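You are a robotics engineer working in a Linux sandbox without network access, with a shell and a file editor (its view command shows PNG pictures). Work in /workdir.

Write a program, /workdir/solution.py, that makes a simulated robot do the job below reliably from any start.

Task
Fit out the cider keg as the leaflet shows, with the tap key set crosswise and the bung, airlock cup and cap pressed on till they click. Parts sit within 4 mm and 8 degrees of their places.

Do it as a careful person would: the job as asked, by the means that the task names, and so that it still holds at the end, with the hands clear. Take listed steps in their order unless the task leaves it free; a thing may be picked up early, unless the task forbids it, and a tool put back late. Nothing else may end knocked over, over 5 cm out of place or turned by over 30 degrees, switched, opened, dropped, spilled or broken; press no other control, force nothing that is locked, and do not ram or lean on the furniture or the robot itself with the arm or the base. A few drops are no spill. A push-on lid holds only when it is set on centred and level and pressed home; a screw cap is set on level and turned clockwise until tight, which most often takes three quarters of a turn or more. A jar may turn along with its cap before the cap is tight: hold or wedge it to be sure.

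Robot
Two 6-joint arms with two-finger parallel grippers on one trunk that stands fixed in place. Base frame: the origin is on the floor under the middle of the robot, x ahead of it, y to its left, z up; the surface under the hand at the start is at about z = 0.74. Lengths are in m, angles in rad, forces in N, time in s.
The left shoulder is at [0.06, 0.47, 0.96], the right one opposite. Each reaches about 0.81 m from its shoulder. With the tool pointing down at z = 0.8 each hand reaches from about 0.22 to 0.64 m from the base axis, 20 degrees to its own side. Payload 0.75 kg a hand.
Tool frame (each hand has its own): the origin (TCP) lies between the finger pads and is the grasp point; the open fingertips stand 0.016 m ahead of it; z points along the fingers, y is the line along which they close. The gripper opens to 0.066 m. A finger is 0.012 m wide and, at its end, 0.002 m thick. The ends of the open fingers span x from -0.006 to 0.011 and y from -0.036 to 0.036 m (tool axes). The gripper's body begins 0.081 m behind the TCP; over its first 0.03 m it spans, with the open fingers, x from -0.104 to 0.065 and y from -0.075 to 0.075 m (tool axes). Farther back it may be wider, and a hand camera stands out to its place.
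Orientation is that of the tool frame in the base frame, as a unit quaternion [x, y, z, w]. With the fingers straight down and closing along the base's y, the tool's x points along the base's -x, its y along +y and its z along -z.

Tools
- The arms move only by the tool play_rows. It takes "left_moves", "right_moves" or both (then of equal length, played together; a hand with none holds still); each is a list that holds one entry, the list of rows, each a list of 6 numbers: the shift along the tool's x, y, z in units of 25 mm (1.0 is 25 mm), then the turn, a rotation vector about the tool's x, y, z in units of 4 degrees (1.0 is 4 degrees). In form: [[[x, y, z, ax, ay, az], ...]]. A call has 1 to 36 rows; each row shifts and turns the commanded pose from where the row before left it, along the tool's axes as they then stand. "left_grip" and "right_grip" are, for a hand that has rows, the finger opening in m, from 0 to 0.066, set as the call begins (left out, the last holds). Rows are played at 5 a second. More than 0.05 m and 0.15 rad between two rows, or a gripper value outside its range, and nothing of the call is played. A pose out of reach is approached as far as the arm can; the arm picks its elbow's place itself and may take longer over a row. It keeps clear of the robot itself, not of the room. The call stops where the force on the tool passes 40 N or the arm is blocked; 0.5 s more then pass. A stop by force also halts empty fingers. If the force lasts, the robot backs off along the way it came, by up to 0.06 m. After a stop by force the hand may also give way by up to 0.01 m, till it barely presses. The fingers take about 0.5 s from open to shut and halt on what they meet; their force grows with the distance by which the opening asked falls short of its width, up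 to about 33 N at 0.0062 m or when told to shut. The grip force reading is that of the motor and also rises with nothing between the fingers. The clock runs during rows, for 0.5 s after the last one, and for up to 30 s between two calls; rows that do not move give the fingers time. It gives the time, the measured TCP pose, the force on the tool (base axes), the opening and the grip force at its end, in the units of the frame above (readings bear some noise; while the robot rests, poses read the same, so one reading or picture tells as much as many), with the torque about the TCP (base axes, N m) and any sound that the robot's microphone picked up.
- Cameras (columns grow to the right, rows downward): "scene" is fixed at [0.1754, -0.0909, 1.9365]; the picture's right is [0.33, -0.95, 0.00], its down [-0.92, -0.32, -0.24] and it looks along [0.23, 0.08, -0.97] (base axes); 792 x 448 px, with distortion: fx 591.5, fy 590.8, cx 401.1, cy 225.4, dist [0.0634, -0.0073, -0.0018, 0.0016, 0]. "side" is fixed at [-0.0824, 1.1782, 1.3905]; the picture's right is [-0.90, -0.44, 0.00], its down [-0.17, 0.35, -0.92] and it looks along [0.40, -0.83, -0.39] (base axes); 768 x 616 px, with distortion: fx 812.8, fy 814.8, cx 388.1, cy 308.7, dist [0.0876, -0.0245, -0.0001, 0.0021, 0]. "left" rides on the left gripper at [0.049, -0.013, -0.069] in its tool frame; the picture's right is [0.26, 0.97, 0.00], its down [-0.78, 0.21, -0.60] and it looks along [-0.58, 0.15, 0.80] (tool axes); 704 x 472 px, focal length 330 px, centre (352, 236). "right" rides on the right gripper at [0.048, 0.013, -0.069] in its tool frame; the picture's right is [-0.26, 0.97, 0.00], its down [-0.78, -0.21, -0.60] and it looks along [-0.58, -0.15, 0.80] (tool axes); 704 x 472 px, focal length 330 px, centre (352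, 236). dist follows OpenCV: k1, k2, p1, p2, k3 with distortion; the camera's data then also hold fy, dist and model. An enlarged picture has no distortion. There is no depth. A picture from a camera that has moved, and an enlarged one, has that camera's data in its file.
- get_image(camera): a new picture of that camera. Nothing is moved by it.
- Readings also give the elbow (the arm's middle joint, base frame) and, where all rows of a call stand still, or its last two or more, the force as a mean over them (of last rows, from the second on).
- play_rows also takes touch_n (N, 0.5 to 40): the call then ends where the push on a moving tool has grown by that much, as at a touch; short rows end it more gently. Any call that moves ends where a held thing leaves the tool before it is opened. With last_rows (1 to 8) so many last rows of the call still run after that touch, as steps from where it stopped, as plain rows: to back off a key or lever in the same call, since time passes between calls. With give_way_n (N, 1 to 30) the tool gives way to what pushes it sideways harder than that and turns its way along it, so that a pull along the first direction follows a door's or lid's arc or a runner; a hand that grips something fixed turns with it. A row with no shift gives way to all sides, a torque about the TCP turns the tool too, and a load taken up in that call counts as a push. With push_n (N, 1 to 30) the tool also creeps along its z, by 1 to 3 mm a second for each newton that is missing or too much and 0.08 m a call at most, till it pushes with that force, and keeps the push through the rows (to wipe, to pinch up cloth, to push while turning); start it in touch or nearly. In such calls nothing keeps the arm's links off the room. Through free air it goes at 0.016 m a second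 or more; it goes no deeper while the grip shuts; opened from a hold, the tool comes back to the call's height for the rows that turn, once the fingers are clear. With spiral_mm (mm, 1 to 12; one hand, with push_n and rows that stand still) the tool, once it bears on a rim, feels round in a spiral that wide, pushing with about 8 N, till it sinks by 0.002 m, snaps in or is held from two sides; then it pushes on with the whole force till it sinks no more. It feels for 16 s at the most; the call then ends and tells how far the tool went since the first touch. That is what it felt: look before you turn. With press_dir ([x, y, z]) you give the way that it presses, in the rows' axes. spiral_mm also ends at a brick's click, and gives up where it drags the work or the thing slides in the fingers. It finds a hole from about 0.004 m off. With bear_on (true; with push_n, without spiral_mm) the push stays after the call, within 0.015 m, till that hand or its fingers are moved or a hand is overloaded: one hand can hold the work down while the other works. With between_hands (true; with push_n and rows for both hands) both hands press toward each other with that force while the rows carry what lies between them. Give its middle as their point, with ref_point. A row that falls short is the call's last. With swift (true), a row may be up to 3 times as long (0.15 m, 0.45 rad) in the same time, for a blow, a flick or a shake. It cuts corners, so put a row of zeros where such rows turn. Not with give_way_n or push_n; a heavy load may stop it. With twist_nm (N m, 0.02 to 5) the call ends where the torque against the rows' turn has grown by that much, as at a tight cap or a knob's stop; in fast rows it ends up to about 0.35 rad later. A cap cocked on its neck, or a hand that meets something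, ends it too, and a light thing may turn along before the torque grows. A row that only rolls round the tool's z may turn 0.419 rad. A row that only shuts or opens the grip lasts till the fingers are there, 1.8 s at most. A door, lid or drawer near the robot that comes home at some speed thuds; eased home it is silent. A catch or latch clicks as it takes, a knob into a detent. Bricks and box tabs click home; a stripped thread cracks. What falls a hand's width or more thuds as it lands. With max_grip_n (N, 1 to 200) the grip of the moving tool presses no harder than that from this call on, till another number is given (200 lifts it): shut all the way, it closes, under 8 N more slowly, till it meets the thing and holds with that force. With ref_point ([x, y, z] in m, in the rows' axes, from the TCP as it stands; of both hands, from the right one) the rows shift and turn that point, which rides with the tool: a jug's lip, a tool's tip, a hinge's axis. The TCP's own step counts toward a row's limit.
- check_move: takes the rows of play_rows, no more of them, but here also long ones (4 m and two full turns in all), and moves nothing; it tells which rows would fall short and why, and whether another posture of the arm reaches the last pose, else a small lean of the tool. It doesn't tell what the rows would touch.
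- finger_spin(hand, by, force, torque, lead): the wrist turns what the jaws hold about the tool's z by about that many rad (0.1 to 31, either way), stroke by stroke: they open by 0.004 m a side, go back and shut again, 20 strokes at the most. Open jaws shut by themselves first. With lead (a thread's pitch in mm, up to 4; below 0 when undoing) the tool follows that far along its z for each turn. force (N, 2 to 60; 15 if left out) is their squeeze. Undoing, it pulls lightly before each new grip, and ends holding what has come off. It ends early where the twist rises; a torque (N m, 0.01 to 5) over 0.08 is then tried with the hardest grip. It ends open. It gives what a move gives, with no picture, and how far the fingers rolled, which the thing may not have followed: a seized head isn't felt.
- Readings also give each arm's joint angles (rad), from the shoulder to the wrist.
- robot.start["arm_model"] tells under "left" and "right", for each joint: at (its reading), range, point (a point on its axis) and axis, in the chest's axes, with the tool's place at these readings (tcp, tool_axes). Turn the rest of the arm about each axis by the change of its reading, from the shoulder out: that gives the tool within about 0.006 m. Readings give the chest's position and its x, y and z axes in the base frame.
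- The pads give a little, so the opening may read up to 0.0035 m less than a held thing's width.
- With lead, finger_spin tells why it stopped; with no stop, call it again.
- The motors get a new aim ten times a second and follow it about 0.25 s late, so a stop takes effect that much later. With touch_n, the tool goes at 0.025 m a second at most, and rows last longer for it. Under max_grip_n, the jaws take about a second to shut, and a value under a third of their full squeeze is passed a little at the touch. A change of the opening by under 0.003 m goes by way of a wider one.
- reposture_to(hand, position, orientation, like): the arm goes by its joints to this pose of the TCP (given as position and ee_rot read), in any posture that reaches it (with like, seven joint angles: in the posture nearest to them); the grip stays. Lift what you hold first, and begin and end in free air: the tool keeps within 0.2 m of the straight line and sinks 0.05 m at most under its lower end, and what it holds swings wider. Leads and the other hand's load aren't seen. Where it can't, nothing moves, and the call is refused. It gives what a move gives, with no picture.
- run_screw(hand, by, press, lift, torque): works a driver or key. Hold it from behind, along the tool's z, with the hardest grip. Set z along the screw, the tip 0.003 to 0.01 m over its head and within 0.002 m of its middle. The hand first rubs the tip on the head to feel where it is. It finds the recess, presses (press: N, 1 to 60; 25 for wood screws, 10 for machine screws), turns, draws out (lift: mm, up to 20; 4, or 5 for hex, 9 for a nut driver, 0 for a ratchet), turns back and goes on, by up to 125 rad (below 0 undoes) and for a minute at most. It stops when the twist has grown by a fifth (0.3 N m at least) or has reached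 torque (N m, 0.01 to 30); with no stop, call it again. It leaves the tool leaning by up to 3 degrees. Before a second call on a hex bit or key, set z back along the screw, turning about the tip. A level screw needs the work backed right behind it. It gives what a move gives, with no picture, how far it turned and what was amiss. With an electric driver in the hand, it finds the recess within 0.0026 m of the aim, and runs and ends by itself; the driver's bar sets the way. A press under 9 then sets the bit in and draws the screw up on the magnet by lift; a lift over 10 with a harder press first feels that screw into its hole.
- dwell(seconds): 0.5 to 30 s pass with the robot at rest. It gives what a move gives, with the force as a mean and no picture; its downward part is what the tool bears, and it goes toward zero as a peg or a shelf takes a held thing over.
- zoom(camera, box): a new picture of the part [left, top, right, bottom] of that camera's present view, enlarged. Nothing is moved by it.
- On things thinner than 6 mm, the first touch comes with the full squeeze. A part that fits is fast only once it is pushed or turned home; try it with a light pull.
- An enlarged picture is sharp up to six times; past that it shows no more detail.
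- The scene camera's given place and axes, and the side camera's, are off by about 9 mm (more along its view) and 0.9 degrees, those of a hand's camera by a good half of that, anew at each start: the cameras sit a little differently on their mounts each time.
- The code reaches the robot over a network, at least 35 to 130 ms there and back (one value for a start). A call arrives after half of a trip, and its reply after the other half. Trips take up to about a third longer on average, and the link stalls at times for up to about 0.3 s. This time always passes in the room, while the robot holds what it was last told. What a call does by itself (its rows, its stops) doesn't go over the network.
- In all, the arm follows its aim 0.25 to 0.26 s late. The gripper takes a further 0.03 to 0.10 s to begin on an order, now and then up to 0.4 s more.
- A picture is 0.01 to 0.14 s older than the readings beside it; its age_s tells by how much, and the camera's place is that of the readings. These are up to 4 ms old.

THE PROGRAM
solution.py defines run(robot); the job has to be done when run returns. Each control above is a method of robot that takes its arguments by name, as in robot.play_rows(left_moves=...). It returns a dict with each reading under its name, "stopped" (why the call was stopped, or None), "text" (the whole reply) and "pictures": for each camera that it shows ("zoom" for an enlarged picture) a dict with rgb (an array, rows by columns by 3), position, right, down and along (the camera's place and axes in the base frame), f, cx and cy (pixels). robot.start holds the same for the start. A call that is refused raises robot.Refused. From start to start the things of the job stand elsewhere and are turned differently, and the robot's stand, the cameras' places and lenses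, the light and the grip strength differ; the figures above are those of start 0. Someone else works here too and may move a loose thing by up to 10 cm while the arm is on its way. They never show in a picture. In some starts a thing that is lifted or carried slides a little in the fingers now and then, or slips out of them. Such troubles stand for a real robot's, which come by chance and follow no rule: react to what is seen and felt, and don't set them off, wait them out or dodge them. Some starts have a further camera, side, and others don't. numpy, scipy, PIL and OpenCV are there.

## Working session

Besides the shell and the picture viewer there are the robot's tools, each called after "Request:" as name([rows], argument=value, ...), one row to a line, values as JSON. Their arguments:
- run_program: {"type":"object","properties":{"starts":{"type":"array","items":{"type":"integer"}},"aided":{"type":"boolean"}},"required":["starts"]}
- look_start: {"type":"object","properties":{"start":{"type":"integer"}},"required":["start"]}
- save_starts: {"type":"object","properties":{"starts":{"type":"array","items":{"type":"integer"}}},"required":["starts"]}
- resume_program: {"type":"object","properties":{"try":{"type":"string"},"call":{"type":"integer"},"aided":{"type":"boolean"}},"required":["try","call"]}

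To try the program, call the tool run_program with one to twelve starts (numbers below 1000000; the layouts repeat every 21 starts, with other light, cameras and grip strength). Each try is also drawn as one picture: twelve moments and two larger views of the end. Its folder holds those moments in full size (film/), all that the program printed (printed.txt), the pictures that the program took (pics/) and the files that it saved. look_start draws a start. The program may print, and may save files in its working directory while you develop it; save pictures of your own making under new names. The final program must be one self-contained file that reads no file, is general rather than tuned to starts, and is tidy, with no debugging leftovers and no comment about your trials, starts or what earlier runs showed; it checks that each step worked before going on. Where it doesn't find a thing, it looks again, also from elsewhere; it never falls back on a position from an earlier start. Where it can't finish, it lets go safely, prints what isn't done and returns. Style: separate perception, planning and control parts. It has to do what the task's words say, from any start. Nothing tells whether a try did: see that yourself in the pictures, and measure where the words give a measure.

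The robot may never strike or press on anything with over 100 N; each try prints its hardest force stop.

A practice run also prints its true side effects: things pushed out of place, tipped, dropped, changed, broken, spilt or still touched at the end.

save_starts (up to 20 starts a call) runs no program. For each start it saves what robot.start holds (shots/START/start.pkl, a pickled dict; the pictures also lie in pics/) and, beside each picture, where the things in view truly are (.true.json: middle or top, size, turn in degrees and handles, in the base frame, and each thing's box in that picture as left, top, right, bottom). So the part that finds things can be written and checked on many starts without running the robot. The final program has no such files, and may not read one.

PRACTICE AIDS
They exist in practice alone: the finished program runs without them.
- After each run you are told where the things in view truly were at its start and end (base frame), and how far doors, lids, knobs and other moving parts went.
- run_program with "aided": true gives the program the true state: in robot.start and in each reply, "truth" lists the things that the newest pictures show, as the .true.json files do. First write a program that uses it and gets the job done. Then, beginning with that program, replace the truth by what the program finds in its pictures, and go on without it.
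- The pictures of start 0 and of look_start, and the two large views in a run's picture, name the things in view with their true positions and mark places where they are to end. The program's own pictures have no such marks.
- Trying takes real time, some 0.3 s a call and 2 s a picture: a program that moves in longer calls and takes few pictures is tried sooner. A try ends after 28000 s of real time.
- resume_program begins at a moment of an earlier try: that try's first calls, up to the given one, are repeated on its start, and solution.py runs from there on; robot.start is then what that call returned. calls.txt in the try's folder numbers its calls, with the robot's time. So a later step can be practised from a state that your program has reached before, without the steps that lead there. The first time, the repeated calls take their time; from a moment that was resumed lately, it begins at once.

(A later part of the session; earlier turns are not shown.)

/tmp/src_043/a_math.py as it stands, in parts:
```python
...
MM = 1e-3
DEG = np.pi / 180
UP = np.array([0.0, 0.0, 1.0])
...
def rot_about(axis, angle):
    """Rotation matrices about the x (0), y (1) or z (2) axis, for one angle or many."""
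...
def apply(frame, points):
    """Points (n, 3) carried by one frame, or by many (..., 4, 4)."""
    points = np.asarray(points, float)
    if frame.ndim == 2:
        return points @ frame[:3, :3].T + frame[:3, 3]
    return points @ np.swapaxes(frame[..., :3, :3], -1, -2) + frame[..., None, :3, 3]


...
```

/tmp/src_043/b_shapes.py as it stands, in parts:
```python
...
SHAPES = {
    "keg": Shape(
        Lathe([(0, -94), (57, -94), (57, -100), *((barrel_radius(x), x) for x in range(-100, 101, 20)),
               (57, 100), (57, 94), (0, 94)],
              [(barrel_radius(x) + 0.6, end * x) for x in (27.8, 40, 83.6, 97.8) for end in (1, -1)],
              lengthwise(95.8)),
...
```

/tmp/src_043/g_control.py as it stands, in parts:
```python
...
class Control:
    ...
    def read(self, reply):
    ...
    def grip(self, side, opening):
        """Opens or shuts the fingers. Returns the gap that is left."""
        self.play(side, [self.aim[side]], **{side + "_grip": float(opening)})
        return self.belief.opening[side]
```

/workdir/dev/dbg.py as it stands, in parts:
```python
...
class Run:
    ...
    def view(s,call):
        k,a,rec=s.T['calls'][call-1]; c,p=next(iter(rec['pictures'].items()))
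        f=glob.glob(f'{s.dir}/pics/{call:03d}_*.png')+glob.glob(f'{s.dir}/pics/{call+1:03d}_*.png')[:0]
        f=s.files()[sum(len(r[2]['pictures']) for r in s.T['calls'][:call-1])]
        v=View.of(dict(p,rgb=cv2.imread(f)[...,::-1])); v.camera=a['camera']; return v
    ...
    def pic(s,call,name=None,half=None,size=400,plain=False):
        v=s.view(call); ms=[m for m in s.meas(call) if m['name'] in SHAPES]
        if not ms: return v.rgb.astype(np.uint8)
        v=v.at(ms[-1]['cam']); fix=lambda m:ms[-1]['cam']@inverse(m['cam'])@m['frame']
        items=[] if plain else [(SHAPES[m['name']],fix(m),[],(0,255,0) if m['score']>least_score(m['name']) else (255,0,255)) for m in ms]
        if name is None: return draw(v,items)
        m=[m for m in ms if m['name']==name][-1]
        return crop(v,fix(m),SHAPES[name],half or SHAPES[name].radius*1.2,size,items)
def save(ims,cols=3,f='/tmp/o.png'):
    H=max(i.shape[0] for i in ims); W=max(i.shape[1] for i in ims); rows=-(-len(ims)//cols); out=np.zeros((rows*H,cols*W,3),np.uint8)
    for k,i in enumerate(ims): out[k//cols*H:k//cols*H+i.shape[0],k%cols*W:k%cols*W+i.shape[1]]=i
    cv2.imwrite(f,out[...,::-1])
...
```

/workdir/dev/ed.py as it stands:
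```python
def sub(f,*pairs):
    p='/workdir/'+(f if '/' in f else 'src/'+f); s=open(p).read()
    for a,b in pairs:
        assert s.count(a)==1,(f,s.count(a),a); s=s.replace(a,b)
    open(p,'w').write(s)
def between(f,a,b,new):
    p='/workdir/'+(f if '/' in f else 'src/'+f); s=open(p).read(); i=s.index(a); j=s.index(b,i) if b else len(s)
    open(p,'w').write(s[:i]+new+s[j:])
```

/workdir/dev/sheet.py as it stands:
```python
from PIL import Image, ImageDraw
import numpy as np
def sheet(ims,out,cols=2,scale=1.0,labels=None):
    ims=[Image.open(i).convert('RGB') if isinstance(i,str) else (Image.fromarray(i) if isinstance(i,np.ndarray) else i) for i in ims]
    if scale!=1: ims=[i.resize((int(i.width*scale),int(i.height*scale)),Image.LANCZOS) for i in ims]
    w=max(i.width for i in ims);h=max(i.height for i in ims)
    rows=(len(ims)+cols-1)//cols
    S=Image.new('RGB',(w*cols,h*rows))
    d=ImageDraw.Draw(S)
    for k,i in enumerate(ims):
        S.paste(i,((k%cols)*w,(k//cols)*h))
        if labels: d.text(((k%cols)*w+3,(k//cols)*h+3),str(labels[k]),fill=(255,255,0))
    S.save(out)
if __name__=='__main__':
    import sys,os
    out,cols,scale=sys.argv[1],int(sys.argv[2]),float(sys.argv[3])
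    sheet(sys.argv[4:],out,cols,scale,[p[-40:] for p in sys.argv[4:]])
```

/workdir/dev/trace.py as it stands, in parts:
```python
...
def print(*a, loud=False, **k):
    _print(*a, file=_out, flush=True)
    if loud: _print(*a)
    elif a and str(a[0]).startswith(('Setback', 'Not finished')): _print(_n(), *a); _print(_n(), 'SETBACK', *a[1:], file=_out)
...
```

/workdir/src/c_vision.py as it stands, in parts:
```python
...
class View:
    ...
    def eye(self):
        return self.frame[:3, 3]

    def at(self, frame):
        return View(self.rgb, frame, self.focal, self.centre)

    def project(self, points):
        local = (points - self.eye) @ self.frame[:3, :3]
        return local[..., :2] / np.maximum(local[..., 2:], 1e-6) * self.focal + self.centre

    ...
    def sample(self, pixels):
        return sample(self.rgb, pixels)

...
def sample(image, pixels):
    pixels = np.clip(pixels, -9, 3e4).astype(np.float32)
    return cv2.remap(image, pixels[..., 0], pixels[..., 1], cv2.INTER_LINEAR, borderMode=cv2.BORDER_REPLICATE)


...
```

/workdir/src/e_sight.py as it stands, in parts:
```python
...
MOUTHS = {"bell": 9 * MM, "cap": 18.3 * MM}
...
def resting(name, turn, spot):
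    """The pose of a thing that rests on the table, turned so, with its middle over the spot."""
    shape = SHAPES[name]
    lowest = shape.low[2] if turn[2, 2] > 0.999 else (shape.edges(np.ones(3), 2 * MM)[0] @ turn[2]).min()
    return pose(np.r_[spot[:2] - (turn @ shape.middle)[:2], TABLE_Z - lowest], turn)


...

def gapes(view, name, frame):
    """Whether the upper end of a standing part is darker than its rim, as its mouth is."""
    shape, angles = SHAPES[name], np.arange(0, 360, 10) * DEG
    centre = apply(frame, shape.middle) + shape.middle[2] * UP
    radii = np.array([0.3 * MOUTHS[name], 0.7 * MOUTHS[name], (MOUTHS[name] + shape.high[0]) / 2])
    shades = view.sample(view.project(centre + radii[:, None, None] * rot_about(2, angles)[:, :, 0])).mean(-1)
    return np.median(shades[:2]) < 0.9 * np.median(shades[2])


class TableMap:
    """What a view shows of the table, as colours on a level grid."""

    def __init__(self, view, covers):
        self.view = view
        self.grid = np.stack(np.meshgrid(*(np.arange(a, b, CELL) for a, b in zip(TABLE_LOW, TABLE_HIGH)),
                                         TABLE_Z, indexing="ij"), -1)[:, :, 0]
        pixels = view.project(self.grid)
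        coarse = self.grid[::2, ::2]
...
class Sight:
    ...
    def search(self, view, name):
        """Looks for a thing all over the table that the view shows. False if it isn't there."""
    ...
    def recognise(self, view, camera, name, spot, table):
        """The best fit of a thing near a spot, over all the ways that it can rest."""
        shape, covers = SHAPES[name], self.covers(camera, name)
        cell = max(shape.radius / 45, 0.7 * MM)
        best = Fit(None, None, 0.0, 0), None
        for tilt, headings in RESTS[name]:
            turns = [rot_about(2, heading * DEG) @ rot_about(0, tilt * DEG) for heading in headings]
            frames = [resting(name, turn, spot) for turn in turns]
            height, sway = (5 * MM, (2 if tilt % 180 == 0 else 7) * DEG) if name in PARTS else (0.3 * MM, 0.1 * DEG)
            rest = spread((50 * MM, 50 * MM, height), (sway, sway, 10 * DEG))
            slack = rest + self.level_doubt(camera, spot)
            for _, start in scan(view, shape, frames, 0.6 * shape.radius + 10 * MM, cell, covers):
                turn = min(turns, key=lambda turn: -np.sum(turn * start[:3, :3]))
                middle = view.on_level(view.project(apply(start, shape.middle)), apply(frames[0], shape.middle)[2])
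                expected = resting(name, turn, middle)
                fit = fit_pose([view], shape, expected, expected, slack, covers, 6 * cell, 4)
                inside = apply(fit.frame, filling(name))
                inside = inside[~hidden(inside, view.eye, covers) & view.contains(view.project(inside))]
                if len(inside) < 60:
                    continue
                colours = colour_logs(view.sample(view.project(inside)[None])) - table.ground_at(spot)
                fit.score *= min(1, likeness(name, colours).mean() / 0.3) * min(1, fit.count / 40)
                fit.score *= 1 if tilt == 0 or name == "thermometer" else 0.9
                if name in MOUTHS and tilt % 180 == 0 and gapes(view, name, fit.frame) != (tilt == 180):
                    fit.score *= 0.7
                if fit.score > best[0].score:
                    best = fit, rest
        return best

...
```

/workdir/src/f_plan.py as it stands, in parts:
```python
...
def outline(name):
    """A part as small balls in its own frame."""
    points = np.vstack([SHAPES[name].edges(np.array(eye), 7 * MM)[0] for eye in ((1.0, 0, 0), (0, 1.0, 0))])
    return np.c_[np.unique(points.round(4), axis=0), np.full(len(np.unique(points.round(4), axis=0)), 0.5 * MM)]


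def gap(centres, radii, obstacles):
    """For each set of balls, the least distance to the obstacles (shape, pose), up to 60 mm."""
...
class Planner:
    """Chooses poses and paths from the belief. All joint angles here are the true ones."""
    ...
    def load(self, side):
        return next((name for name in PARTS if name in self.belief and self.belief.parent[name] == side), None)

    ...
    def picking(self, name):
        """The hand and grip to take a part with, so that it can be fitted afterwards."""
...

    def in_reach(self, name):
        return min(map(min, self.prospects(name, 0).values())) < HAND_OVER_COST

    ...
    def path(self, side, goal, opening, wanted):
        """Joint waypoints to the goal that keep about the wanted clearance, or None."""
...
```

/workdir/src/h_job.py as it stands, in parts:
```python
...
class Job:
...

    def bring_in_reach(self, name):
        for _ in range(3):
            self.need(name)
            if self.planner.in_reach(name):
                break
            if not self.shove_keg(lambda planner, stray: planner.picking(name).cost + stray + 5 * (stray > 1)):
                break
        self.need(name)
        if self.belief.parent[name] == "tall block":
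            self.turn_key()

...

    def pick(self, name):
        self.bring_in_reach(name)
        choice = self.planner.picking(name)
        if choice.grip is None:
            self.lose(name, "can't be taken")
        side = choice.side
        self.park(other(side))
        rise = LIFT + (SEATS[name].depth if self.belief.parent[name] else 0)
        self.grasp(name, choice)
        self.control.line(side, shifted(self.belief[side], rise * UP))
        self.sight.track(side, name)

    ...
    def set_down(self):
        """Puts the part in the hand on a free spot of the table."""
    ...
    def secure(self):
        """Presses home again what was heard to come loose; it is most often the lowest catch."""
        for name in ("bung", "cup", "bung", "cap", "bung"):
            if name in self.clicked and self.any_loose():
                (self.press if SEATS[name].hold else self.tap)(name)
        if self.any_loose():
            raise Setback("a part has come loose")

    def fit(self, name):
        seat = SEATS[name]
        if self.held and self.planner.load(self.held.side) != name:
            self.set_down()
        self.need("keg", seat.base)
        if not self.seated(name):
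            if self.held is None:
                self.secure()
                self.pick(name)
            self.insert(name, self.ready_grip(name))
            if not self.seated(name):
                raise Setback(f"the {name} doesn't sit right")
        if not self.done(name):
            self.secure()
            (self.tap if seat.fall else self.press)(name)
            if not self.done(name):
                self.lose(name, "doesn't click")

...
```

```bash
cd /workdir; grep -n "fingers\|cal " runs/045_start*/log.txt | cut -c1-130; grep -n "SETBACK\|t=[0-9]* [A-Z]\|search \|TEXT" runs/045_start43/log.txt | cut -c1-120 | head -70
```

```text
runs/045_start43/log.txt:16:   fingers left True [2.1 0.5 -3.2][-0.1 -0.3 -0.1]
runs/045_start43/log.txt:28:   cal left shoulder [-4.5 0.2 -1.1] joints [1.1 0.6 -1.1 -3.7 -1.6 1.3]
runs/045_start43/log.txt:30:   fingers right True [-10.3 3.5 6.5][-0.0 -0.5 0.0]
runs/045_start43/log.txt:42:   cal right shoulder [7.7 0.4 0.1] joints [-0.4 -0.2 -0.1 1.6 1.8 0.1]
runs/045_start76/log.txt:16:   fingers left True [-2.2 -2.6 -1.5][0.0 0.0 0.0]
runs/045_start76/log.txt:28:   cal left shoulder [-0.4 0.1 0.2] joints [-0.5 -0.2 0.0 3.6 -1.7 0.2]
runs/045_start76/log.txt:30:   fingers right True [10.7 1.9 -15.7][-0.2 -0.0 0.0]
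runs/045_start76/log.txt:42:   cal right shoulder [0.4 -4.2 -0.0] joints [-1.5 -0.2 -0.2 4.0 1.3 -0.1]
1:#0 t=0 SURVEY
4:   #4 search scene keg [390.4 56.9 831.5] tilt 0
5:   #5 search scene leaflet [743.2 -232.3 872.5] tilt 0
6:   #6 search scene tall block [632.3 257.4 776.0] tilt 0
7:   #7 search scene low block [542.6 -192.0 753.9] tilt 0
10:   #9 search scene bung [392.2 364.9 756.1] tilt 0
11:   #10 search scene cap [460.1 -332.8 751.5] tilt 0
12:   #11 search scene bell [576.5 -338.7 765.0] tilt 0
13:   #12 search scene thermometer [662.8 169.7 781.6] tilt 176
14:   #13 search scene cup [627.4 33.2 777.8] tilt 0
15:#13 t=9 CALIBRATE left
29:#25 t=44 CALIBRATE right
43:#37 t=74 SEARCH_BY_HAND
44:#37 t=74 FIT key
45:#37 t=74 PICK key
46:#37 t=74 TURN_KEY
62:#53 t=117 GRASP key L x-15 z40 w12 p40 o34 c4.4
77:#67 t=137 PASS_OVER key
80:#69 t=143 GRASP key R x-15 z40 w12 p60 o34 c3.4
95:#83 t=162 INSERT key o21 c2.0
118:#96 t=178 WATCH left key
126:#99 t=184 ENTER right key
155:#116 t=199 SURVEY
167:   #129 search scene thermometer [669.1 164.3 754.7] tilt 78
169:#130 t=212 FIT thermometer
170:#130 t=212 PICK thermometer
172:#130 SETBACK the thermometer can't be taken
173:#130 t=212 GET_CLEAR
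176:#132 t=220 SURVEY
185:   #142 search scene thermometer [669.8 166.2 753.1] tilt 74
187:#143 t=220 SEARCH_BY_HAND
188:#143 t=220 FIT thermometer
189:#143 t=220 PICK thermometer
191:#143 SETBACK the thermometer can't be taken
192:#143 t=220 GET_CLEAR
195:#145 t=225 SURVEY
204:   #155 search scene thermometer False
206:#156 t=225 SEARCH_BY_HAND
208:   #158 search left thermometer False
211:   #161 search right thermometer False
214:   #164 search left thermometer False
217:   #168 search right thermometer [670.4 165.2 752.4] tilt 74
219:#169 t=267 FIT thermometer
220:#169 t=267 PICK thermometer
222:#169 SETBACK the thermometer can't be taken
223:#169 t=267 GET_CLEAR
226:#171 t=269 SURVEY
235:   #181 search scene thermometer False
237:#182 t=269 SEARCH_BY_HAND
239:   #184 search left thermometer False
242:   #190 search right thermometer [671.4 166.4 752.2] tilt 74
244:#191 t=293 FIT thermometer
245:#191 t=293 PICK thermometer
247:#191 SETBACK the thermometer can't be taken
248:#191 t=293 GET_CLEAR
251:#193 t=296 SURVEY
260:   #203 search scene thermometer False
262:#204 t=296 SEARCH_BY_HAND
264:   #207 search left thermometer False
267:   #213 search right thermometer False
270:   #216 search left thermometer False
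273:   #222 search right thermometer False
276:   #226 search left thermometer [628.0 30.8 772.3] tilt 7
278:#227 t=353 FIT thermometer
279:#227 t=353 PICK thermometer
280:#227 t=353 GRASP thermometer R x0 z70 w40 p60 o62 c5.7
286:#231 SETBACK the thermometer is not where it was
287:#231 t=362 GET_CLEAR
291:#234 t=367 SURVEY
301:   #245 search scene thermometer False
```

View /workdir/runs/045_start43/film.png

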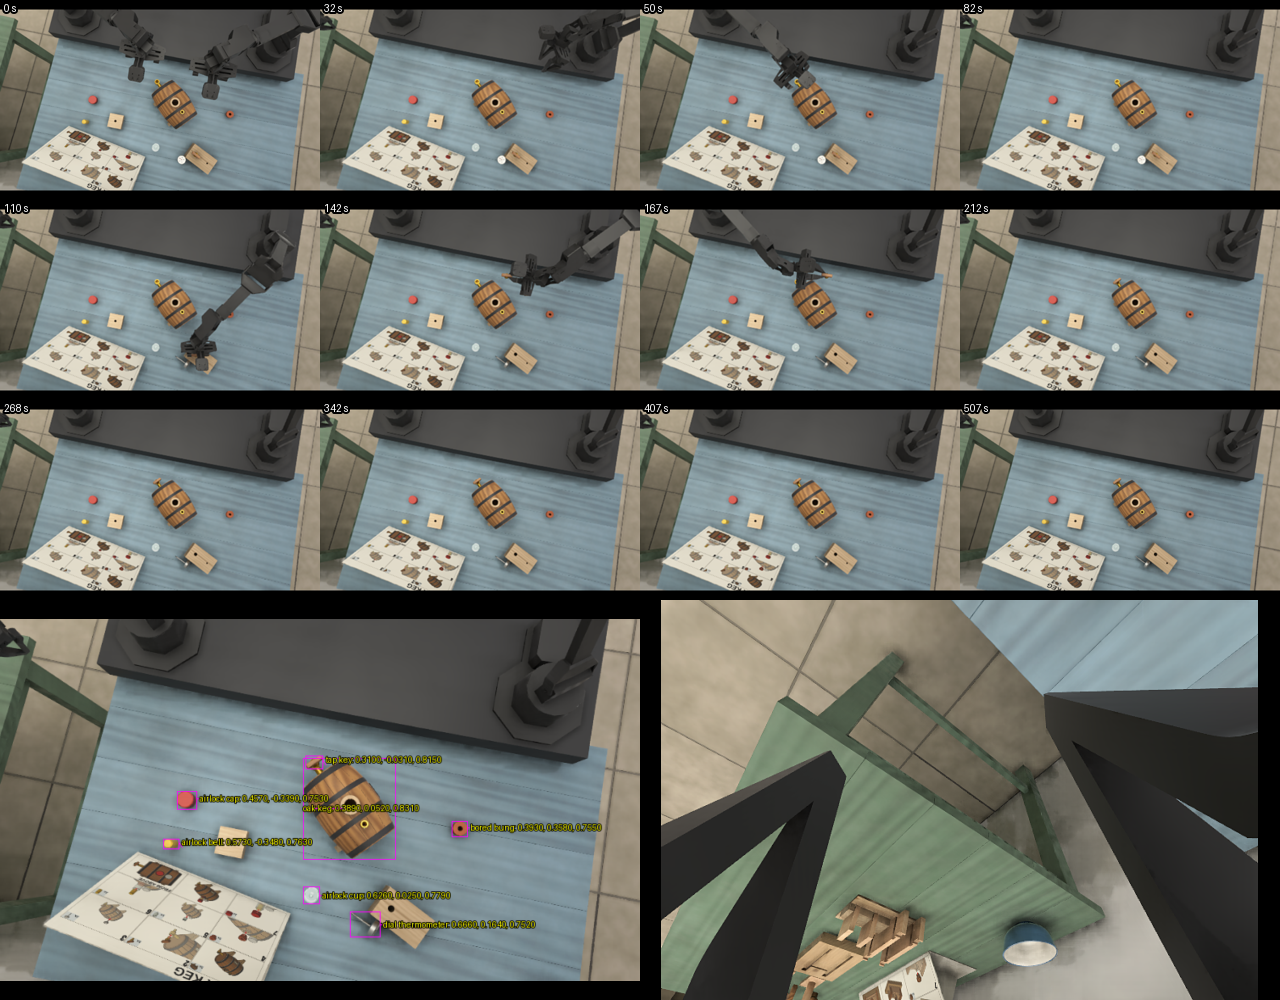

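```bash
cd /workdir; sed -n 46,78p runs/045_start43/log.txt | cut -c1-125; sed -n 156,168p runs/045_start43/log.txt | cut -c1-125; cat > /tmp/a.py <<'EOF'
exec(open('/workdir/dev/dbg.py').read())
R=Run('045_start43')
ims=[cv2.resize(R.view(12).rgb.astype(np.uint8),(704,472))]
for c in (40,44,48,53): 
    try: ims.append(R.pic(c))
    except Exception as e: print(c,e)
print([(i+1,k,a.get('camera')) for i,(k,a,r) in enumerate(R.T['calls']) if 36<i<70 and k!='play_rows'])
EOF
python3 /tmp/a.py; ls runs/ | grep -E "start(1|22|43|64)$"; python3 - <<'EOF'
import json
for s in (1,22,18,14):
    try:
        for t in json.load(open(f'/workdir/shots/{s}/pics/000_scene.true.json')):
            if 'thermo' in t['name'] or 'tall' in t['name']: print(s,{k:v for k,v in t.items() if k in('name','centre','yaw','tilt','size')})
    except Exception as e: print(s,e)
EOF
```

```text
#37 t=74 TURN_KEY
   key_turning ('left', '[0.0 1.1 48.6]', '[0.0 0.0]', '45 c4.9')
   #38 grip l 66 -> 66.0 F0
   #39 move l 518mm short[-0.1 -1.8 2.1][-0.0 -0.6 -0.3] F[-8.9 3.9 0.5]
   #40 see l/key 0.79 n66 d[3.4 -3.3 -0.8][-0.7 0.2 -0.4] sd[1.6 2.3 1.4]
   #41 move l 57mm short[-0.3 0.4 1.5][-0.1 0.2 0.0] F[-11.7 4.2 -0.5]
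   #42 see l/key 0.77 n64 d[-0.0 0.5 -0.3][-0.1 0.0 0.1] sd[0.7 0.7 0.7]
   #43 move l 35mm short[-0.4 1.0 -0.4][0.0 0.0 0.2] F[-12.1 4.3 2.3]
   #44 see l/key 0.80 n68 d[-0.3 0.3 0.2][0.0 -0.1 0.1] sd[0.6 0.6 0.5]
   #45 move l 20mm short[0.3 0.1 0.8][0.2 0.2 0.1] F[-12.0 5.5 2.4]
   #46 grip l 0 -> 42.9 F25
   #49 move l 1mm short[-0.3 0.7 -0.2][-0.2 -0.1 0.3] F[-14.3 9.2 1.3]
   #50 push l relax moved[-0.1 -0.0 1.2][-0.1 0.1 0.2] F[-5.4 3.0 -1.7] lead[0.0 0.0 5.0 -3.0 -7.0 0.0]
   #51 grip l 66 -> 66.0 F0
   #52 move l 55mm short[0.4 2.7 -0.6][0.0 0.2 -0.1] F[15.2 -8.0 -2.1]
   #53 see l/key 0.81 n65 d[0.3 0.7 -0.4][0.1 0.0 0.2] sd[1.2 1.3 0.7]
#53 t=117 GRASP key L x-15 z40 w12 p40 o34 c4.4
   #54 grip l 34 -> 34.1 F0
   #55 move l 102mm short[1.0 -0.5 -1.4][-0.3 -0.0 0.5] F[-12.2 0.7 0.3]
   #56 see l/key 0.77 n85 d[-1.9 -0.8 -0.7][0.2 0.1 0.5] sd[1.0 1.0 0.8]
   #57 move l 58mm short[-0.3 -0.4 1.0][-0.3 -0.1 -0.3] F[-12.0 2.7 1.5]
   #58 see l/key 0.77 n84 d[-0.4 -0.7 0.4][0.0 -0.2 0.1] sd[0.6 0.6 0.6]
   #59 move l 35mm short[-1.7 -0.2 -0.5][-0.0 0.2 -0.3] F[-10.2 1.9 3.1]
   #60 see l/key 0.82 n73 d[-0.6 -0.4 0.8][0.0 -0.2 0.1] sd[0.5 0.6 0.5]
   #61 move l 21mm short[-0.0 1.7 0.8][0.1 0.1 -0.1] F[-12.3 3.9 2.7]
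   #62 move l 2mm short[-2.0 0.5 -2.5][0.1 0.5 0.4] F[-8.7 1.1 -0.1]
   #63 move l 3mm short[1.1 -1.1 2.8][-0.2 -0.2 -0.0] F[10.4 -1.3 -1.1]
   #64 move l 3mm short[0.1 0.9 0.1][0.2 -0.4 -0.3] F[-1.9 1.2 -3.6]
   #65 grip l 0 -> 11.2 F25
   #66 move l 69mm short[0.4 0.4 4.0][0.0 -0.3 0.2] F[-2.2 -0.1 -5.6]
   #67 see l/key 0.72 n48 d[1.2 -0.4 -0.3][-1.0 -1.3 0.6] sd[1.3 2.0 1.2]
#67 t=137 PASS_OVER key
   #68 move l 350mm short[0.6 -1.0 -0.9][-0.2 0.2 0.0] F[-7.0 5.4 -1.9]
   #117 move l 599mm short[1.4 0.7 1.7][0.2 0.1 0.1] F[7.1 4.8 4.7]
   #118 move r 596mm short[0.7 0.3 -1.2][-0.2 -0.2 -0.2] F[6.9 -4.6 4.1]
   #120 see s/keg 0.93 n170 d[0.0 0.0 0.1][-0.0 -0.0 -0.0] sd[0.5 0.5 0.7]
   #121 see s/leaflet 0.92 n57 d[-0.0 -0.2 0.9][-0.1 -0.1 0.1] sd[0.7 0.8 1.0]
   #122 see s/tall block 0.90 n82 d[-0.9 -0.2 -0.9][0.0 -0.1 -0.6] sd[0.5 0.5 1.0]
   #123 see s/low block 0.82 n100 d[-0.0 -0.2 -0.8][0.1 0.0 0.0] sd[0.5 0.5 0.8]
   #124 see s/key 0.84 n55 d[0.0 0.1 -0.1][-0.1 0.2 -0.4] sd[0.6 0.6 0.9]
   #125 see s/bung 0.97 n104 d[-0.0 -0.0 0.0][-0.0 0.1 0.0] sd[0.7 1.1 3.1]
   #126 see s/cap 0.92 n150 d[-0.0 -0.1 -0.3][0.0 -0.0 -0.0] sd[0.5 1.0 2.7]
   #127 see s/bell 0.85 n123 d[0.0 0.4 1.1][-0.0 0.0 -0.1] sd[0.5 1.4 3.9]
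   #128 see s/thermometer 0.13 n50 d[-0.3 -0.5 -0.4][-0.2 0.1 -1.4] sd[0.9 0.7 3.2]
   #129 search scene thermometer [669.1 164.3 754.7] tilt 78
   #130 see s/cup 0.66 n104 d[-0.0 0.1 -0.5][0.0 -0.0 0.0] sd[0.6 0.5 3.4]
48 
[(40, 'zoom', 'left'), (42, 'zoom', 'left'), (44, 'zoom', 'left'), (53, 'zoom', 'left'), (56, 'zoom', 'left'), (58, 'zoom', 'left'), (60, 'zoom', 'left'), (67, 'get_image', 'left')]
009_start1
029_start1
031_start1
037_start1
037_start43
039_start1
039_start43
042_start43
045_start43
1 string indices must be integers, not 'str'
22 string indices must be integers, not 'str'
18 string indices must be integers, not 'str'
14 string indices must be integers, not 'str'
```

```bash
cd /workdir; cat > /tmp/a.py <<'EOF'
exec(open('/workdir/dev/dbg.py').read())
R=Run('045_start43')
ims=[cv2.resize(R.view(c).rgb.astype(np.uint8),(470,315)) for c in (12,40,44,53,56,129)]
save(ims,3)
for s in (1,22,18,14):
    try:
        d=json.load(open(f'/workdir/shots/{s}/pics/000_scene.true.json')); d=d if isinstance(d,list) else [v for v in d.values() if isinstance(v,list)][0]
        for t in d:
            if 'thermo' in t['name'] or 'tall' in t['name']: print(s,{k:v for k,v in t.items() if k in('name','centre','yaw','tilt','size')})
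    except Exception as e: print(s,e)
EOF
python3 /tmp/a.py; grep -H "search scene thermometer" runs/0*_start{1,43}/log.txt | cut -c1-120 | head -20
```

```text
1 {'name': 'dial thermometer', 'centre': [0.656, 0.155, 0.778], 'size': [0.04, 0.04, 0.076], 'yaw': 153.0, 'tilt': 4}
22 {'name': 'dial thermometer', 'centre': [0.656, 0.155, 0.778], 'size': [0.04, 0.04, 0.076], 'yaw': 153.0, 'tilt': 4}
18 {'name': 'dial thermometer', 'centre': [0.572, 0.368, 0.79], 'size': [0.04, 0.04, 0.076], 'yaw': -20.0, 'tilt': 1}
18 {'name': 'tall fitting block', 'centre': [0.503, 0.328, 0.776], 'size': [0.13, 0.08, 0.072], 'yaw': -120.0, 'tilt': 0}
14 {'name': 'dial thermometer', 'centre': [0.656, 0.432, 0.752], 'size': [0.04, 0.04, 0.076], 'yaw': -162.0, 'tilt': 74}
runs/029_start1/log.txt:   #12 search scene thermometer [651.8 168.9 776.6] tilt 4
runs/029_start1/log.txt:   #121 search scene thermometer [712.2 233.6 778.0] tilt 180
runs/031_start1/log.txt:   #12 search scene thermometer [650.7 168.3 776.7] tilt 4
runs/031_start1/log.txt:   #124 search scene thermometer False
runs/031_start1/log.txt:   #138 search scene thermometer False
runs/031_start1/log.txt:   #152 search scene thermometer False
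runs/031_start1/log.txt:   #166 search scene thermometer False
runs/031_start1/log.txt:   #180 search scene thermometer False
runs/039_start1/log.txt:   #12 search scene thermometer [650.9 168.3 776.6] tilt 4
runs/039_start1/log.txt:   #95 search scene thermometer [718.7 247.4 778.0] tilt 180
runs/039_start43/log.txt:   #15 search scene thermometer [660.6 163.9 777.3] tilt 2
runs/039_start43/log.txt:   #120 search scene thermometer [709.3 226.7 777.5] tilt 180
runs/039_start43/log.txt:   #196 search scene thermometer [527.2 177.6 777.7] tilt 180
runs/039_start43/log.txt:   #259 search scene thermometer [456.1 470.6 753.3] tilt 76
runs/042_start43/log.txt:   #12 search scene thermometer [662.9 169.8 781.3] tilt 176
runs/042_start43/log.txt:   #128 search scene thermometer [713.9 225.7 777.4] tilt 180
runs/045_start43/log.txt:   #12 search scene thermometer [662.8 169.7 781.6] tilt 176
runs/045_start43/log.txt:   #129 search scene thermometer [669.1 164.3 754.7] tilt 78
runs/045_start43/log.txt:   #142 search scene thermometer [669.8 166.2 753.1] tilt 74
runs/045_start43/log.txt:   #155 search scene thermometer False
```

View /tmp/o.png

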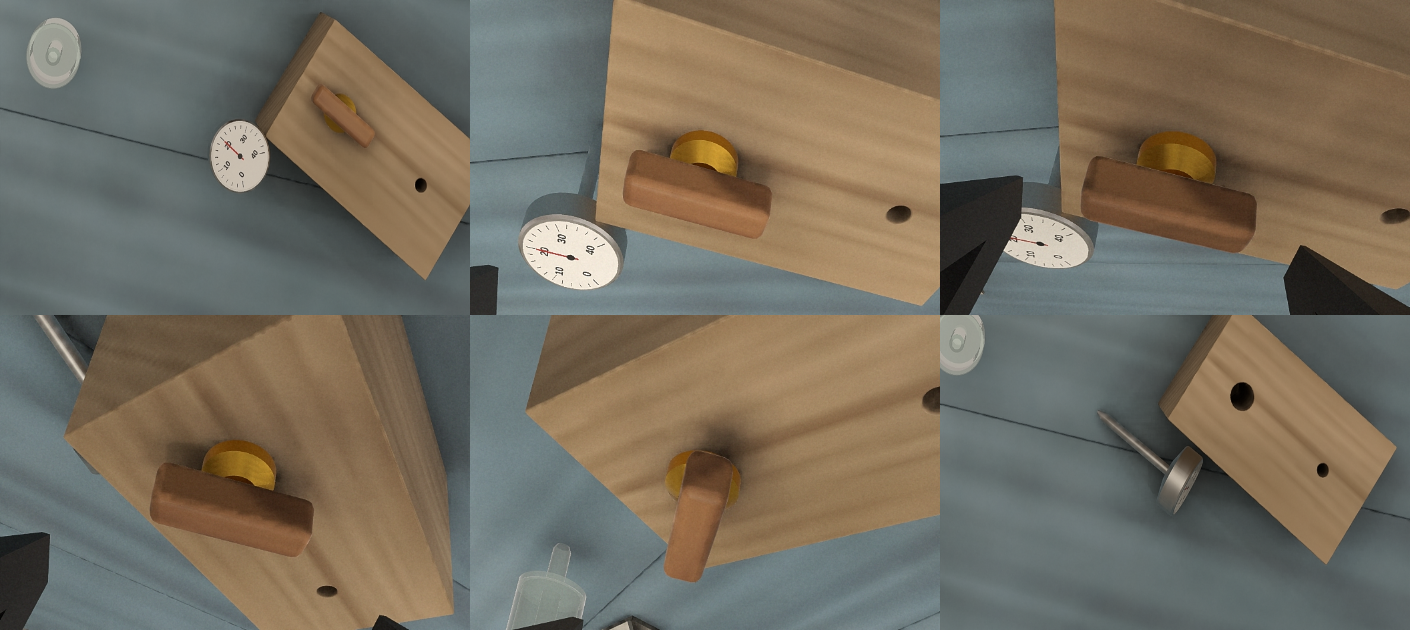

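```bash
cd /workdir; grep -H "search .* thermometer\|GRASP thermo" runs/0*_start{18,39,60,14,35}/log.txt 2>/dev/null | cut -c6-110 | head -30; cat > /tmp/a.py <<'EOF'
import pickle,glob,os
for d in sorted(glob.glob('/workdir/runs/0[34]*_start*')):
    if not os.path.exists(d+'/trace.pkl'): continue
    T=pickle.load(open(d+'/trace.pkl','rb'))
    th=[(i+1,str(r.get('stopped'))[:50]) for i,(k,a,r) in enumerate(T['calls']) if 'thud' in str(r.get('heard')) or r.get('stopped')]
    if th: print(d[14:],th)
print(len(glob.glob('/workdir/runs/0[34]*_start*')))
EOF
python3 /tmp/a.py
```

```text
031_start18/log.txt:   #12 search scene thermometer [572.5 380.9 778.5] tilt 2
031_start18/log.txt:#65 t=110 GRASP thermometer L x0 z70 w40 p30 o62 c0.3
031_start18/log.txt:#83 t=125 GRASP thermometer L x0 z70 w40 p30 o62 c0.3
031_start14/log.txt:   #13 search scene thermometer [658.7 437.0 752.3] tilt 74
031_start14/log.txt:#70 t=118 GRASP thermometer L x0 z70 w40 p70 o49 c3.8
039_start43 [(179, 'None'), (242, 'None'), (367, 'None')]
039_start47 [(206, 'stopped in row 7 (right hand): the held thing left')]
71
```

```bash
cd /workdir; sed -n '/#65 t=110 GRASP/,/#95/p' runs/031_start18/log.txt | grep -v "see s/[kltbc]" | cut -c1-120 | head -40; cat > /tmp/a.py <<'EOF'
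exec(open('/workdir/dev/dbg.py').read())
R=Run('031_start18')
cs=[12]+[i+1 for i,(k,a,r) in enumerate(R.T['calls']) if 36<i<92 and k!='play_rows' and a['camera']=='left']
print(cs)
cs=cs[:2]+[c for c in cs if c>65][:4]
save([cv2.resize(R.view(c).rgb.astype(np.uint8),(400,268)) for c in cs],3)
EOF
python3 /tmp/a.py
```

```text
#65 t=110 GRASP thermometer L x0 z70 w40 p30 o62 c0.3
   #66 grip l 62 -> 61.9 F0
   #67 move l 224mm short[0.9 -0.3 1.5][0.3 -0.4 -0.2] F[9.0 -3.9 -2.7]
   #68 see l/thermometer 0.54 n61 d[0.2 -1.9 6.6][0.1 -0.0 1.8] sd[1.9 2.7 3.7]
   #69 move l 49mm short[-1.3 1.0 -1.4][0.0 0.0 -0.0] F[-7.7 2.4 1.6]
   #70 see l/thermometer 0.49 n61 d[0.1 -0.1 0.4][-0.2 0.2 -0.8] sd[0.8 0.8 0.8]
#70 SETBACK the thermometer is not where it was
#70 t=119 RECOVER
   #71 grip l 66 -> 65.9 F0
   #72 grip r 66 -> 65.9 F0
#72 t=121 SURVEY
   #73 move l 451mm short[-1.0 -0.3 2.0][-0.0 0.4 0.4] F[5.8 3.0 2.6]
#83 t=125 FIT thermometer
#83 t=125 PICK thermometer
#83 t=125 BRING_IN_REACH thermometer
#83 t=125 GRASP thermometer L x0 z70 w40 p30 o62 c0.3
   #84 grip l 62 -> 61.9 F0
   #85 move l 418mm short[-1.4 -1.8 -0.6][0.1 -0.2 -0.1] F[-7.4 4.4 0.6]
   #86 see l/thermometer 0.68 n60 d[-0.1 -0.3 1.5][0.2 -0.5 -2.8] sd[1.0 1.0 0.9]
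   #87 move l 54mm short[2.5 0.1 2.4][0.1 -0.3 -0.2] F[-1.7 -0.1 2.8]
   #88 see l/thermometer 0.59 n62 d[0.6 0.0 1.0][0.3 0.1 -1.0] sd[0.7 0.7 0.6]
   #89 move l 34mm short[-0.2 -0.0 -1.4][-0.1 0.3 -0.1] F[-7.7 2.7 2.1]
   #90 see l/thermometer 0.54 n63 d[-0.0 -0.3 0.4][-0.0 0.0 -0.5] sd[0.6 0.6 0.5]
   #91 move l 21mm short[-0.6 1.5 -0.7][-0.2 0.2 0.0] F[-7.8 2.4 3.2]
   #92 move l 2mm short[2.1 0.8 3.0][0.3 -0.4 0.2] F[4.7 -2.1 0.6]
   #93 move l 4mm short[-0.2 -2.0 0.8][0.1 -0.1 -0.4] F[-2.9 1.3 -3.8]
   #94 move l 2mm short[-0.4 1.6 -1.3][0.1 0.4 0.2] F[10.1 -3.0 -4.6]
   #95 grip l 0 -> 38.6 F26
[12, 40, 42, 44, 48, 50, 53, 55, 59, 65, 68, 70, 86, 88, 90]
```

View /tmp/o.png

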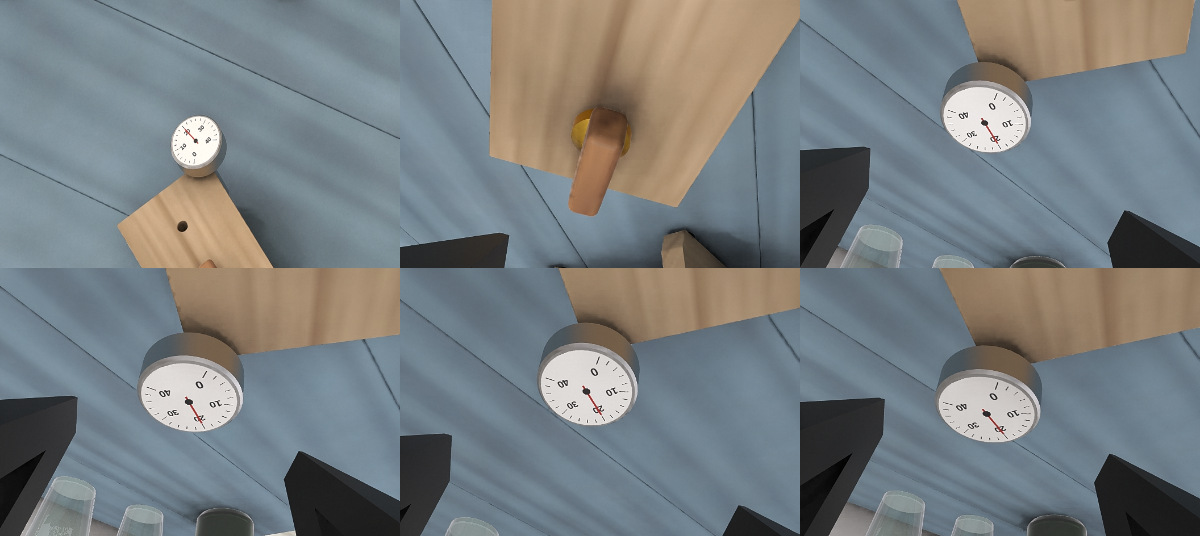

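```bash
cd /workdir; cat > /tmp/a.py <<'EOF'
exec(open('/workdir/dev/dbg.py').read())
import os,re
def marks(view,frame):
    centre=apply(frame,(0,0,76*MM if frame[2,2]>0 else 62*MM))
    rings=centre+np.arange(9,17,0.5)[:,None,None]*MM*rot_about(2,np.arange(0,360,3)*DEG)[:,:,0]
    shades=view.sample(view.project(rings)).mean(-1)
    smooth=np.median([np.roll(shades,k,1) for k in range(-6,7)],0)
    return np.mean(shades<0.9*smooth),np.mean(shades<0.8*smooth)
seen=set(); out=[]
for d in sorted(glob.glob('/workdir/runs/0[234]*_start*'),reverse=True):
    n=int(d.split('start')[-1])
    if n in seen or not os.path.exists(d+'/trace.pkl'): continue
    R=Run(d.split('/')[-1]); ms=[m for m in R.T['meas'] if m['name']=='thermometer' and m['camera']=='scene' and m['parent']['thermometer'] is None and m['score']>0.45 and abs(m['frame'][2,2])>0.9]
    if not ms:
        if n%21!=1: continue
        c=int(re.search(r'#(\d+) search scene thermometer',open(d+'/log.txt').read()).group(1)); m0=[m for m in R.T['meas'] if 'thermometer' in m['value']][0]
        ms=[dict(call=c,cam=m0['value']['scene camera'],frame=m0['value']['thermometer'])]
    seen.add(n); m=ms[0]; v=R.view(m['call']).at(m['cam']); out.append((n,n%21,m['frame'][2,2]>0,*marks(v,m['frame'])))
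print(' '.join('%d%s:%.3f/%.3f'%(n,'U' if l in(1,18) else '',a,b) for n,l,u,a,b in sorted(out,key=lambda r:r[3])))
EOF
python3 /tmp/a.py
```

```text
72:0.003/0.000 47:0.011/0.000 63:0.012/0.002 69:0.014/0.003 6:0.015/0.002 26:0.016/0.001 82:0.016/0.000 31:0.017/0.002 38:0.018/0.002 80:0.018/0.003 21:0.019/0.008 15:0.019/0.004 9:0.020/0.003 19:0.020/0.004 68:0.021/0.000 76:0.022/0.003 78:0.024/0.003 28:0.024/0.003 65:0.025/0.010 24:0.026/0.010 4:0.026/0.019 41:0.027/0.005 23:0.027/0.006 11:0.027/0.009 34:0.028/0.005 67:0.030/0.003 71:0.031/0.022 74:0.032/0.007 8:0.039/0.026 1U:0.120/0.071 43U:0.126/0.101 18U:0.127/0.090
```

```bash
cd /workdir; cat > /tmp/e5.py <<'EOF'
exec(open('/workdir/dev/ed.py').read())
between('e_sight.py','def gapes(','class TableMap','''def rings(view, centre, radii):
    """The brightness round level circles, one row for each radius."""
    ways = rot_about(2, np.arange(0, 360, 3) * DEG)[:, :, 0]
    return view.sample(view.project(centre + np.array(radii)[:, None, None] * ways)).mean(-1)


def belied(view, name, frame):
    """Whether the upper end of a standing part shows that it is the other way up.

    A mouth is darker than its rim, and the thermometer's face bears marks.
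    """
    shape, upright = SHAPES[name], frame[2, 2] > 0
    if name in MOUTHS:
        top, mouth = apply(frame, shape.middle) + shape.middle[2] * UP, MOUTHS[name]
        shades = rings(view, top, [0.3 * mouth, 0.7 * mouth, (mouth + shape.high[0]) / 2])
        return (np.median(shades[:2]) < 0.9 * np.median(shades[2])) == upright
    if name == "thermometer":
        shades = rings(view, apply(frame, (76 if upright else 62) * MM * UP), np.arange(9, 17, 0.5) * MM)
        smooth = np.median([np.roll(shades, by, 1) for by in range(-6, 7)], 0)
        return (np.mean(shades < 0.9 * smooth) > 0.075) != upright
    return False


''')
sub('e_sight.py',('if name in MOUTHS and tilt % 180 == 0 and gapes(view, name, fit.frame) != (tilt == 180):','if tilt % 180 == 0 and belied(view, name, fit.frame):'))
sub('f_plan.py',('''    def in_reach(self, name):''','''    def propped(self, name):
        """Whether a part stands against the block that the key is in, and would fall if that were jogged."""
        belief = self.belief
        if not (name in belief and "key" in belief and belief.parent["key"] == "tall block"):
            return False
        points = apply(belief[name], outline(name)[:, :3])
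        return belief[name][2, 2] > 0.9 and gap(points, 0, [(SHAPES["tall block"], belief["tall block"])]) < 10 * MM

    def in_reach(self, name):'''))
sub('h_job.py',('''    def pick(self, name):
        self.bring_in_reach(name)
        choice''','''    def pick(self, name):
        choice'''),
('''                self.secure()
                self.pick(name)
''','''                self.secure()
                self.bring_in_reach(name)
                self.pick(name)
'''),
('''    def bring_in_reach(self, name):
        for _ in range(3):
''','''    def bring_in_reach(self, name):
        if self.planner.propped("thermometer"):
            self.pick("thermometer")
            self.set_down()
        for _ in range(3):
'''))
EOF
python3 /tmp/e5.py && dev/build.sh; python3 - <<'EOF'
exec(open('/workdir/dev/dbg.py').read())
R=Run('045_start43'); m=[m for m in R.T['meas'] if m['call']==40][0]; B=R.belief(m)
B.value['thermometer']=resting('thermometer',np.eye(3),np.array([0.658,0.158,0]))
P=Planner(B); print(P.propped('thermometer')); c=P.picking('thermometer'); print(c.cost,c.side,c.opening,c.grip and c.grip.frame[:3,2])
EOF
```

```text
2418 solution.py
True
1.4072346700752103 left 0.062 [ 0.5   0.   -0.87]
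```

Request:
run_program(starts=[43,64,85,39,60,38])

```text
start 43: the program ran to its end; ended at 576 s after 417 calls; force stops 0; side effects: none; picture: runs/046_start43/film.png
truly, at the start (base frame, m): oak keg middle [0.389, 0.052, 0.831], turned -133.0 degrees; tap key middle [0.619, 0.217, 0.811], turned -115.0 degrees; dial thermometer middle [0.656, 0.155, 0.778], turned 153.0 degrees; airlock bell middle [0.573, -0.348, 0.763], turned 146.0 degrees; bored bung middle [0.393, 0.358, 0.755], turned 50.0 degrees; airlock cup middle [0.626, 0.025, 0.779], turned -132.0 degrees; airlock cap middle [0.457, -0.339, 0.753], turned -56.0 degrees; low fitting block middle [0.54, -0.2, 0.754], turned -90.0 degrees
truly, at the end (base frame, m): oak keg middle [0.389, 0.052, 0.831], turned -133.0 degrees; tap key middle [0.31, -0.031, 0.815], turned -44.0 degrees; dial thermometer middle [0.443, 0.11, 0.901], turned -125.0 degrees; airlock bell middle [0.408, 0.072, 0.973], turned -106.0 degrees; bored bung middle [0.407, 0.072, 0.918], turned 47.0 degrees; airlock cup middle [0.407, 0.072, 0.951], turned -75.0 degrees; airlock cap middle [0.408, 0.072, 0.99], turned -115.0 degrees
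real 584 s cpu 42 s calls 417 pics 203

start 64: the program ran to its end; ended at 662 s after 469 calls; force stops 0; side effects: none; picture: runs/046_start64/film.png
truly, at the start (base frame, m): oak keg middle [0.389, 0.052, 0.831], turned -133.0 degrees; tap key middle [0.619, 0.217, 0.811], turned -115.0 degrees; dial thermometer middle [0.656, 0.155, 0.778], turned 153.0 degrees; airlock bell middle [0.573, -0.348, 0.763], turned 146.0 degrees; bored bung middle [0.393, 0.358, 0.755], turned 50.0 degrees; airlock cup middle [0.626, 0.025, 0.779], turned -132.0 degrees; airlock cap middle [0.457, -0.339, 0.753], turned -56.0 degrees; tall fitting block middle [0.633, 0.247, 0.776], turned -115.0 degrees; low fitting block middle [0.54, -0.2, 0.754], turned -90.0 degrees
truly, at the end (base frame, m): oak keg middle [0.389, 0.052, 0.831], turned -133.0 degrees; tap key middle [0.311, -0.031, 0.815], turned -44.0 degrees; dial thermometer middle [0.443, 0.11, 0.901], turned 168.0 degrees; airlock bell middle [0.406, 0.073, 0.973], turned -109.0 degrees; bored bung middle [0.407, 0.072, 0.918], turned -6.0 degrees; airlock cup middle [0.407, 0.072, 0.951], turned -85.0 degrees; airlock cap middle [0.408, 0.072, 0.99], turned -111.0 degrees
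#37 Setback: the thermometer can't be taken
#50 Setback: the thermometer can't be taken
real 676 s cpu 47 s calls 469 pics 241

start 85: the program ran to its end; ended at 530 s after 339 calls; force stops 0; side effects: none; picture: runs/046_start85/film.png
truly, at the start (base frame, m): oak keg middle [0.389, 0.052, 0.831], turned -133.0 degrees; tap key middle [0.619, 0.217, 0.811], turned -115.0 degrees; dial thermometer middle [0.656, 0.155, 0.778], turned 153.0 degrees; airlock bell middle [0.573, -0.348, 0.763], turned 146.0 degrees; bored bung middle [0.393, 0.358, 0.755], turned 50.0 degrees; airlock cup middle [0.626, 0.025, 0.779], turned -132.0 degrees; airlock cap middle [0.457, -0.339, 0.753], turned -56.0 degrees; low fitting block middle [0.54, -0.2, 0.754], turned -90.0 degrees; tall fitting block middle [0.633, 0.247, 0.776], turned -115.0 degrees
truly, at the end (base frame, m): oak keg middle [0.389, 0.052, 0.831], turned -133.0 degrees; tap key middle [0.311, -0.032, 0.815], turned -41.0 degrees; dial thermometer middle [0.568, 0.09, 0.778], turned 109.0 degrees; airlock bell middle [0.573, -0.348, 0.763], turned 146.0 degrees; bored bung middle [0.393, 0.358, 0.755], turned 50.0 degrees; airlock cup middle [0.626, 0.025, 0.779], turned -132.0 degrees; airlock cap middle [0.457, -0.339, 0.753], turned -56.0 degrees
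#47 Setback: the left arm was stopped: stopped in row 7 (left hand): the held thing left the tool; the commanded pose is now the measured one
#130 Setback: the thermometer can't be taken
#143 Setback: the thermometer can't be taken
#156 Setback: the thermometer can't be taken
#196 Setback: the thermometer can't be taken
#234 Setback: the thermometer is not to be seen
#265 Setback: the thermometer can't be taken
#302 Setback: the thermometer can't be taken
#337 Setback: the thermometer is not to be seen
#339 Not finished (too many setbacks): the thermometer is not fitted; the bung is not fitted; the cup is not fitted; the bell is not fitted; the cap is not fitted
real 501 s cpu 63 s calls 339 pics 199

start 39: the program ran to its end; ended at 507 s after 399 calls; force stops 0; side effects: none; picture: runs/046_start39/film.png
truly, at the start (base frame, m): oak keg middle [0.473, 0.039, 0.831], turned 24.0 degrees; tap key middle [0.487, 0.299, 0.811], turned -120.0 degrees; dial thermometer middle [0.572, 0.368, 0.79], turned -20.0 degrees; airlock bell middle [0.367, -0.12, 0.763], turned 30.0 degrees; bored bung middle [0.676, 0.158, 0.755], turned 66.0 degrees; airlock cup middle [0.382, -0.177, 0.779], turned -10.0 degrees; airlock cap middle [0.51, -0.284, 0.753], turned 0.0 degrees; tall fitting block middle [0.503, 0.328, 0.776], turned -120.0 degrees; low fitting block middle [0.54, -0.2, 0.754], turned -90.0 degrees
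truly, at the end (base frame, m): oak keg middle [0.473, 0.039, 0.831], turned 24.0 degrees; tap key middle [0.578, 0.085, 0.815], turned -67.0 degrees; dial thermometer middle [0.401, 0.007, 0.901], turned -93.0 degrees; airlock bell middle [0.448, 0.028, 0.973], turned -48.0 degrees; bored bung middle [0.448, 0.028, 0.918], turned 109.0 degrees; airlock cup middle [0.448, 0.028, 0.951], turned -99.0 degrees; airlock cap middle [0.448, 0.028, 0.989], turned -43.0 degrees
real 520 s cpu 29 s calls 399 pics 202

start 60: the program ran to its end; ended at 558 s after 431 calls; force stops 0; side effects: none; picture: runs/046_start60/film.png
truly, at the start (base frame, m): oak keg middle [0.473, 0.039, 0.831], turned 24.0 degrees; tap key middle [0.487, 0.299, 0.811], turned -120.0 degrees; dial thermometer middle [0.572, 0.368, 0.79], turned -20.0 degrees; airlock bell middle [0.367, -0.12, 0.763], turned 30.0 degrees; bored bung middle [0.676, 0.158, 0.755], turned 66.0 degrees; airlock cup middle [0.382, -0.177, 0.779], turned -10.0 degrees; airlock cap middle [0.51, -0.284, 0.753], turned 0.0 degrees; tall fitting block middle [0.503, 0.328, 0.776], turned -120.0 degrees; low fitting block middle [0.54, -0.2, 0.754], turned -90.0 degrees
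truly, at the end (base frame, m): oak keg middle [0.395, 0.046, 0.831], turned 29.0 degrees; tap key middle [0.495, 0.102, 0.815], turned -61.0 degrees; dial thermometer middle [0.325, 0.007, 0.901], turned -162.0 degrees; airlock bell middle [0.371, 0.034, 0.973], turned -20.0 degrees; bored bung middle [0.371, 0.033, 0.918], turned -25.0 degrees; airlock cup middle [0.371, 0.033, 0.951], turned 70.0 degrees; airlock cap middle [0.371, 0.033, 0.99], turned -29.0 degrees
#99 Setback: the keg is not where it was
real 585 s cpu 35 s calls 431 pics 230

start 38: the program ran to its end; ended at 576 s after 413 calls; force stops 0; side effects: none; picture: runs/046_start38/film.png
truly, at the start (base frame, m): oak keg middle [0.553, -0.054, 0.831], turned -102.0 degrees; tap key middle [0.602, 0.168, 0.811], turned -104.0 degrees; dial thermometer middle [0.548, 0.364, 0.778], turned -24.0 degrees; airlock bell middle [0.4, -0.085, 0.763], turned -156.0 degrees; bored bung middle [0.363, 0.164, 0.755], turned 159.0 degrees; airlock cup middle [0.324, -0.34, 0.779], turned 164.0 degrees; airlock cap middle [0.302, -0.199, 0.753], turned -76.0 degrees; low fitting block middle [0.54, -0.25, 0.754], turned -90.0 degrees
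truly, at the end (base frame, m): oak keg middle [0.553, -0.054, 0.831], turned -102.0 degrees; tap key middle [0.528, -0.166, 0.815], turned 167.0 degrees; dial thermometer middle [0.569, 0.023, 0.901], turned 170.0 degrees; airlock bell middle [0.558, -0.027, 0.973], turned -106.0 degrees; bored bung middle [0.558, -0.028, 0.918], turned 146.0 degrees; airlock cup middle [0.558, -0.028, 0.951], turned 82.0 degrees; airlock cap middle [0.558, -0.028, 0.99], turned 171.0 degrees
real 558 s cpu 36 s calls 413 pics 200
```

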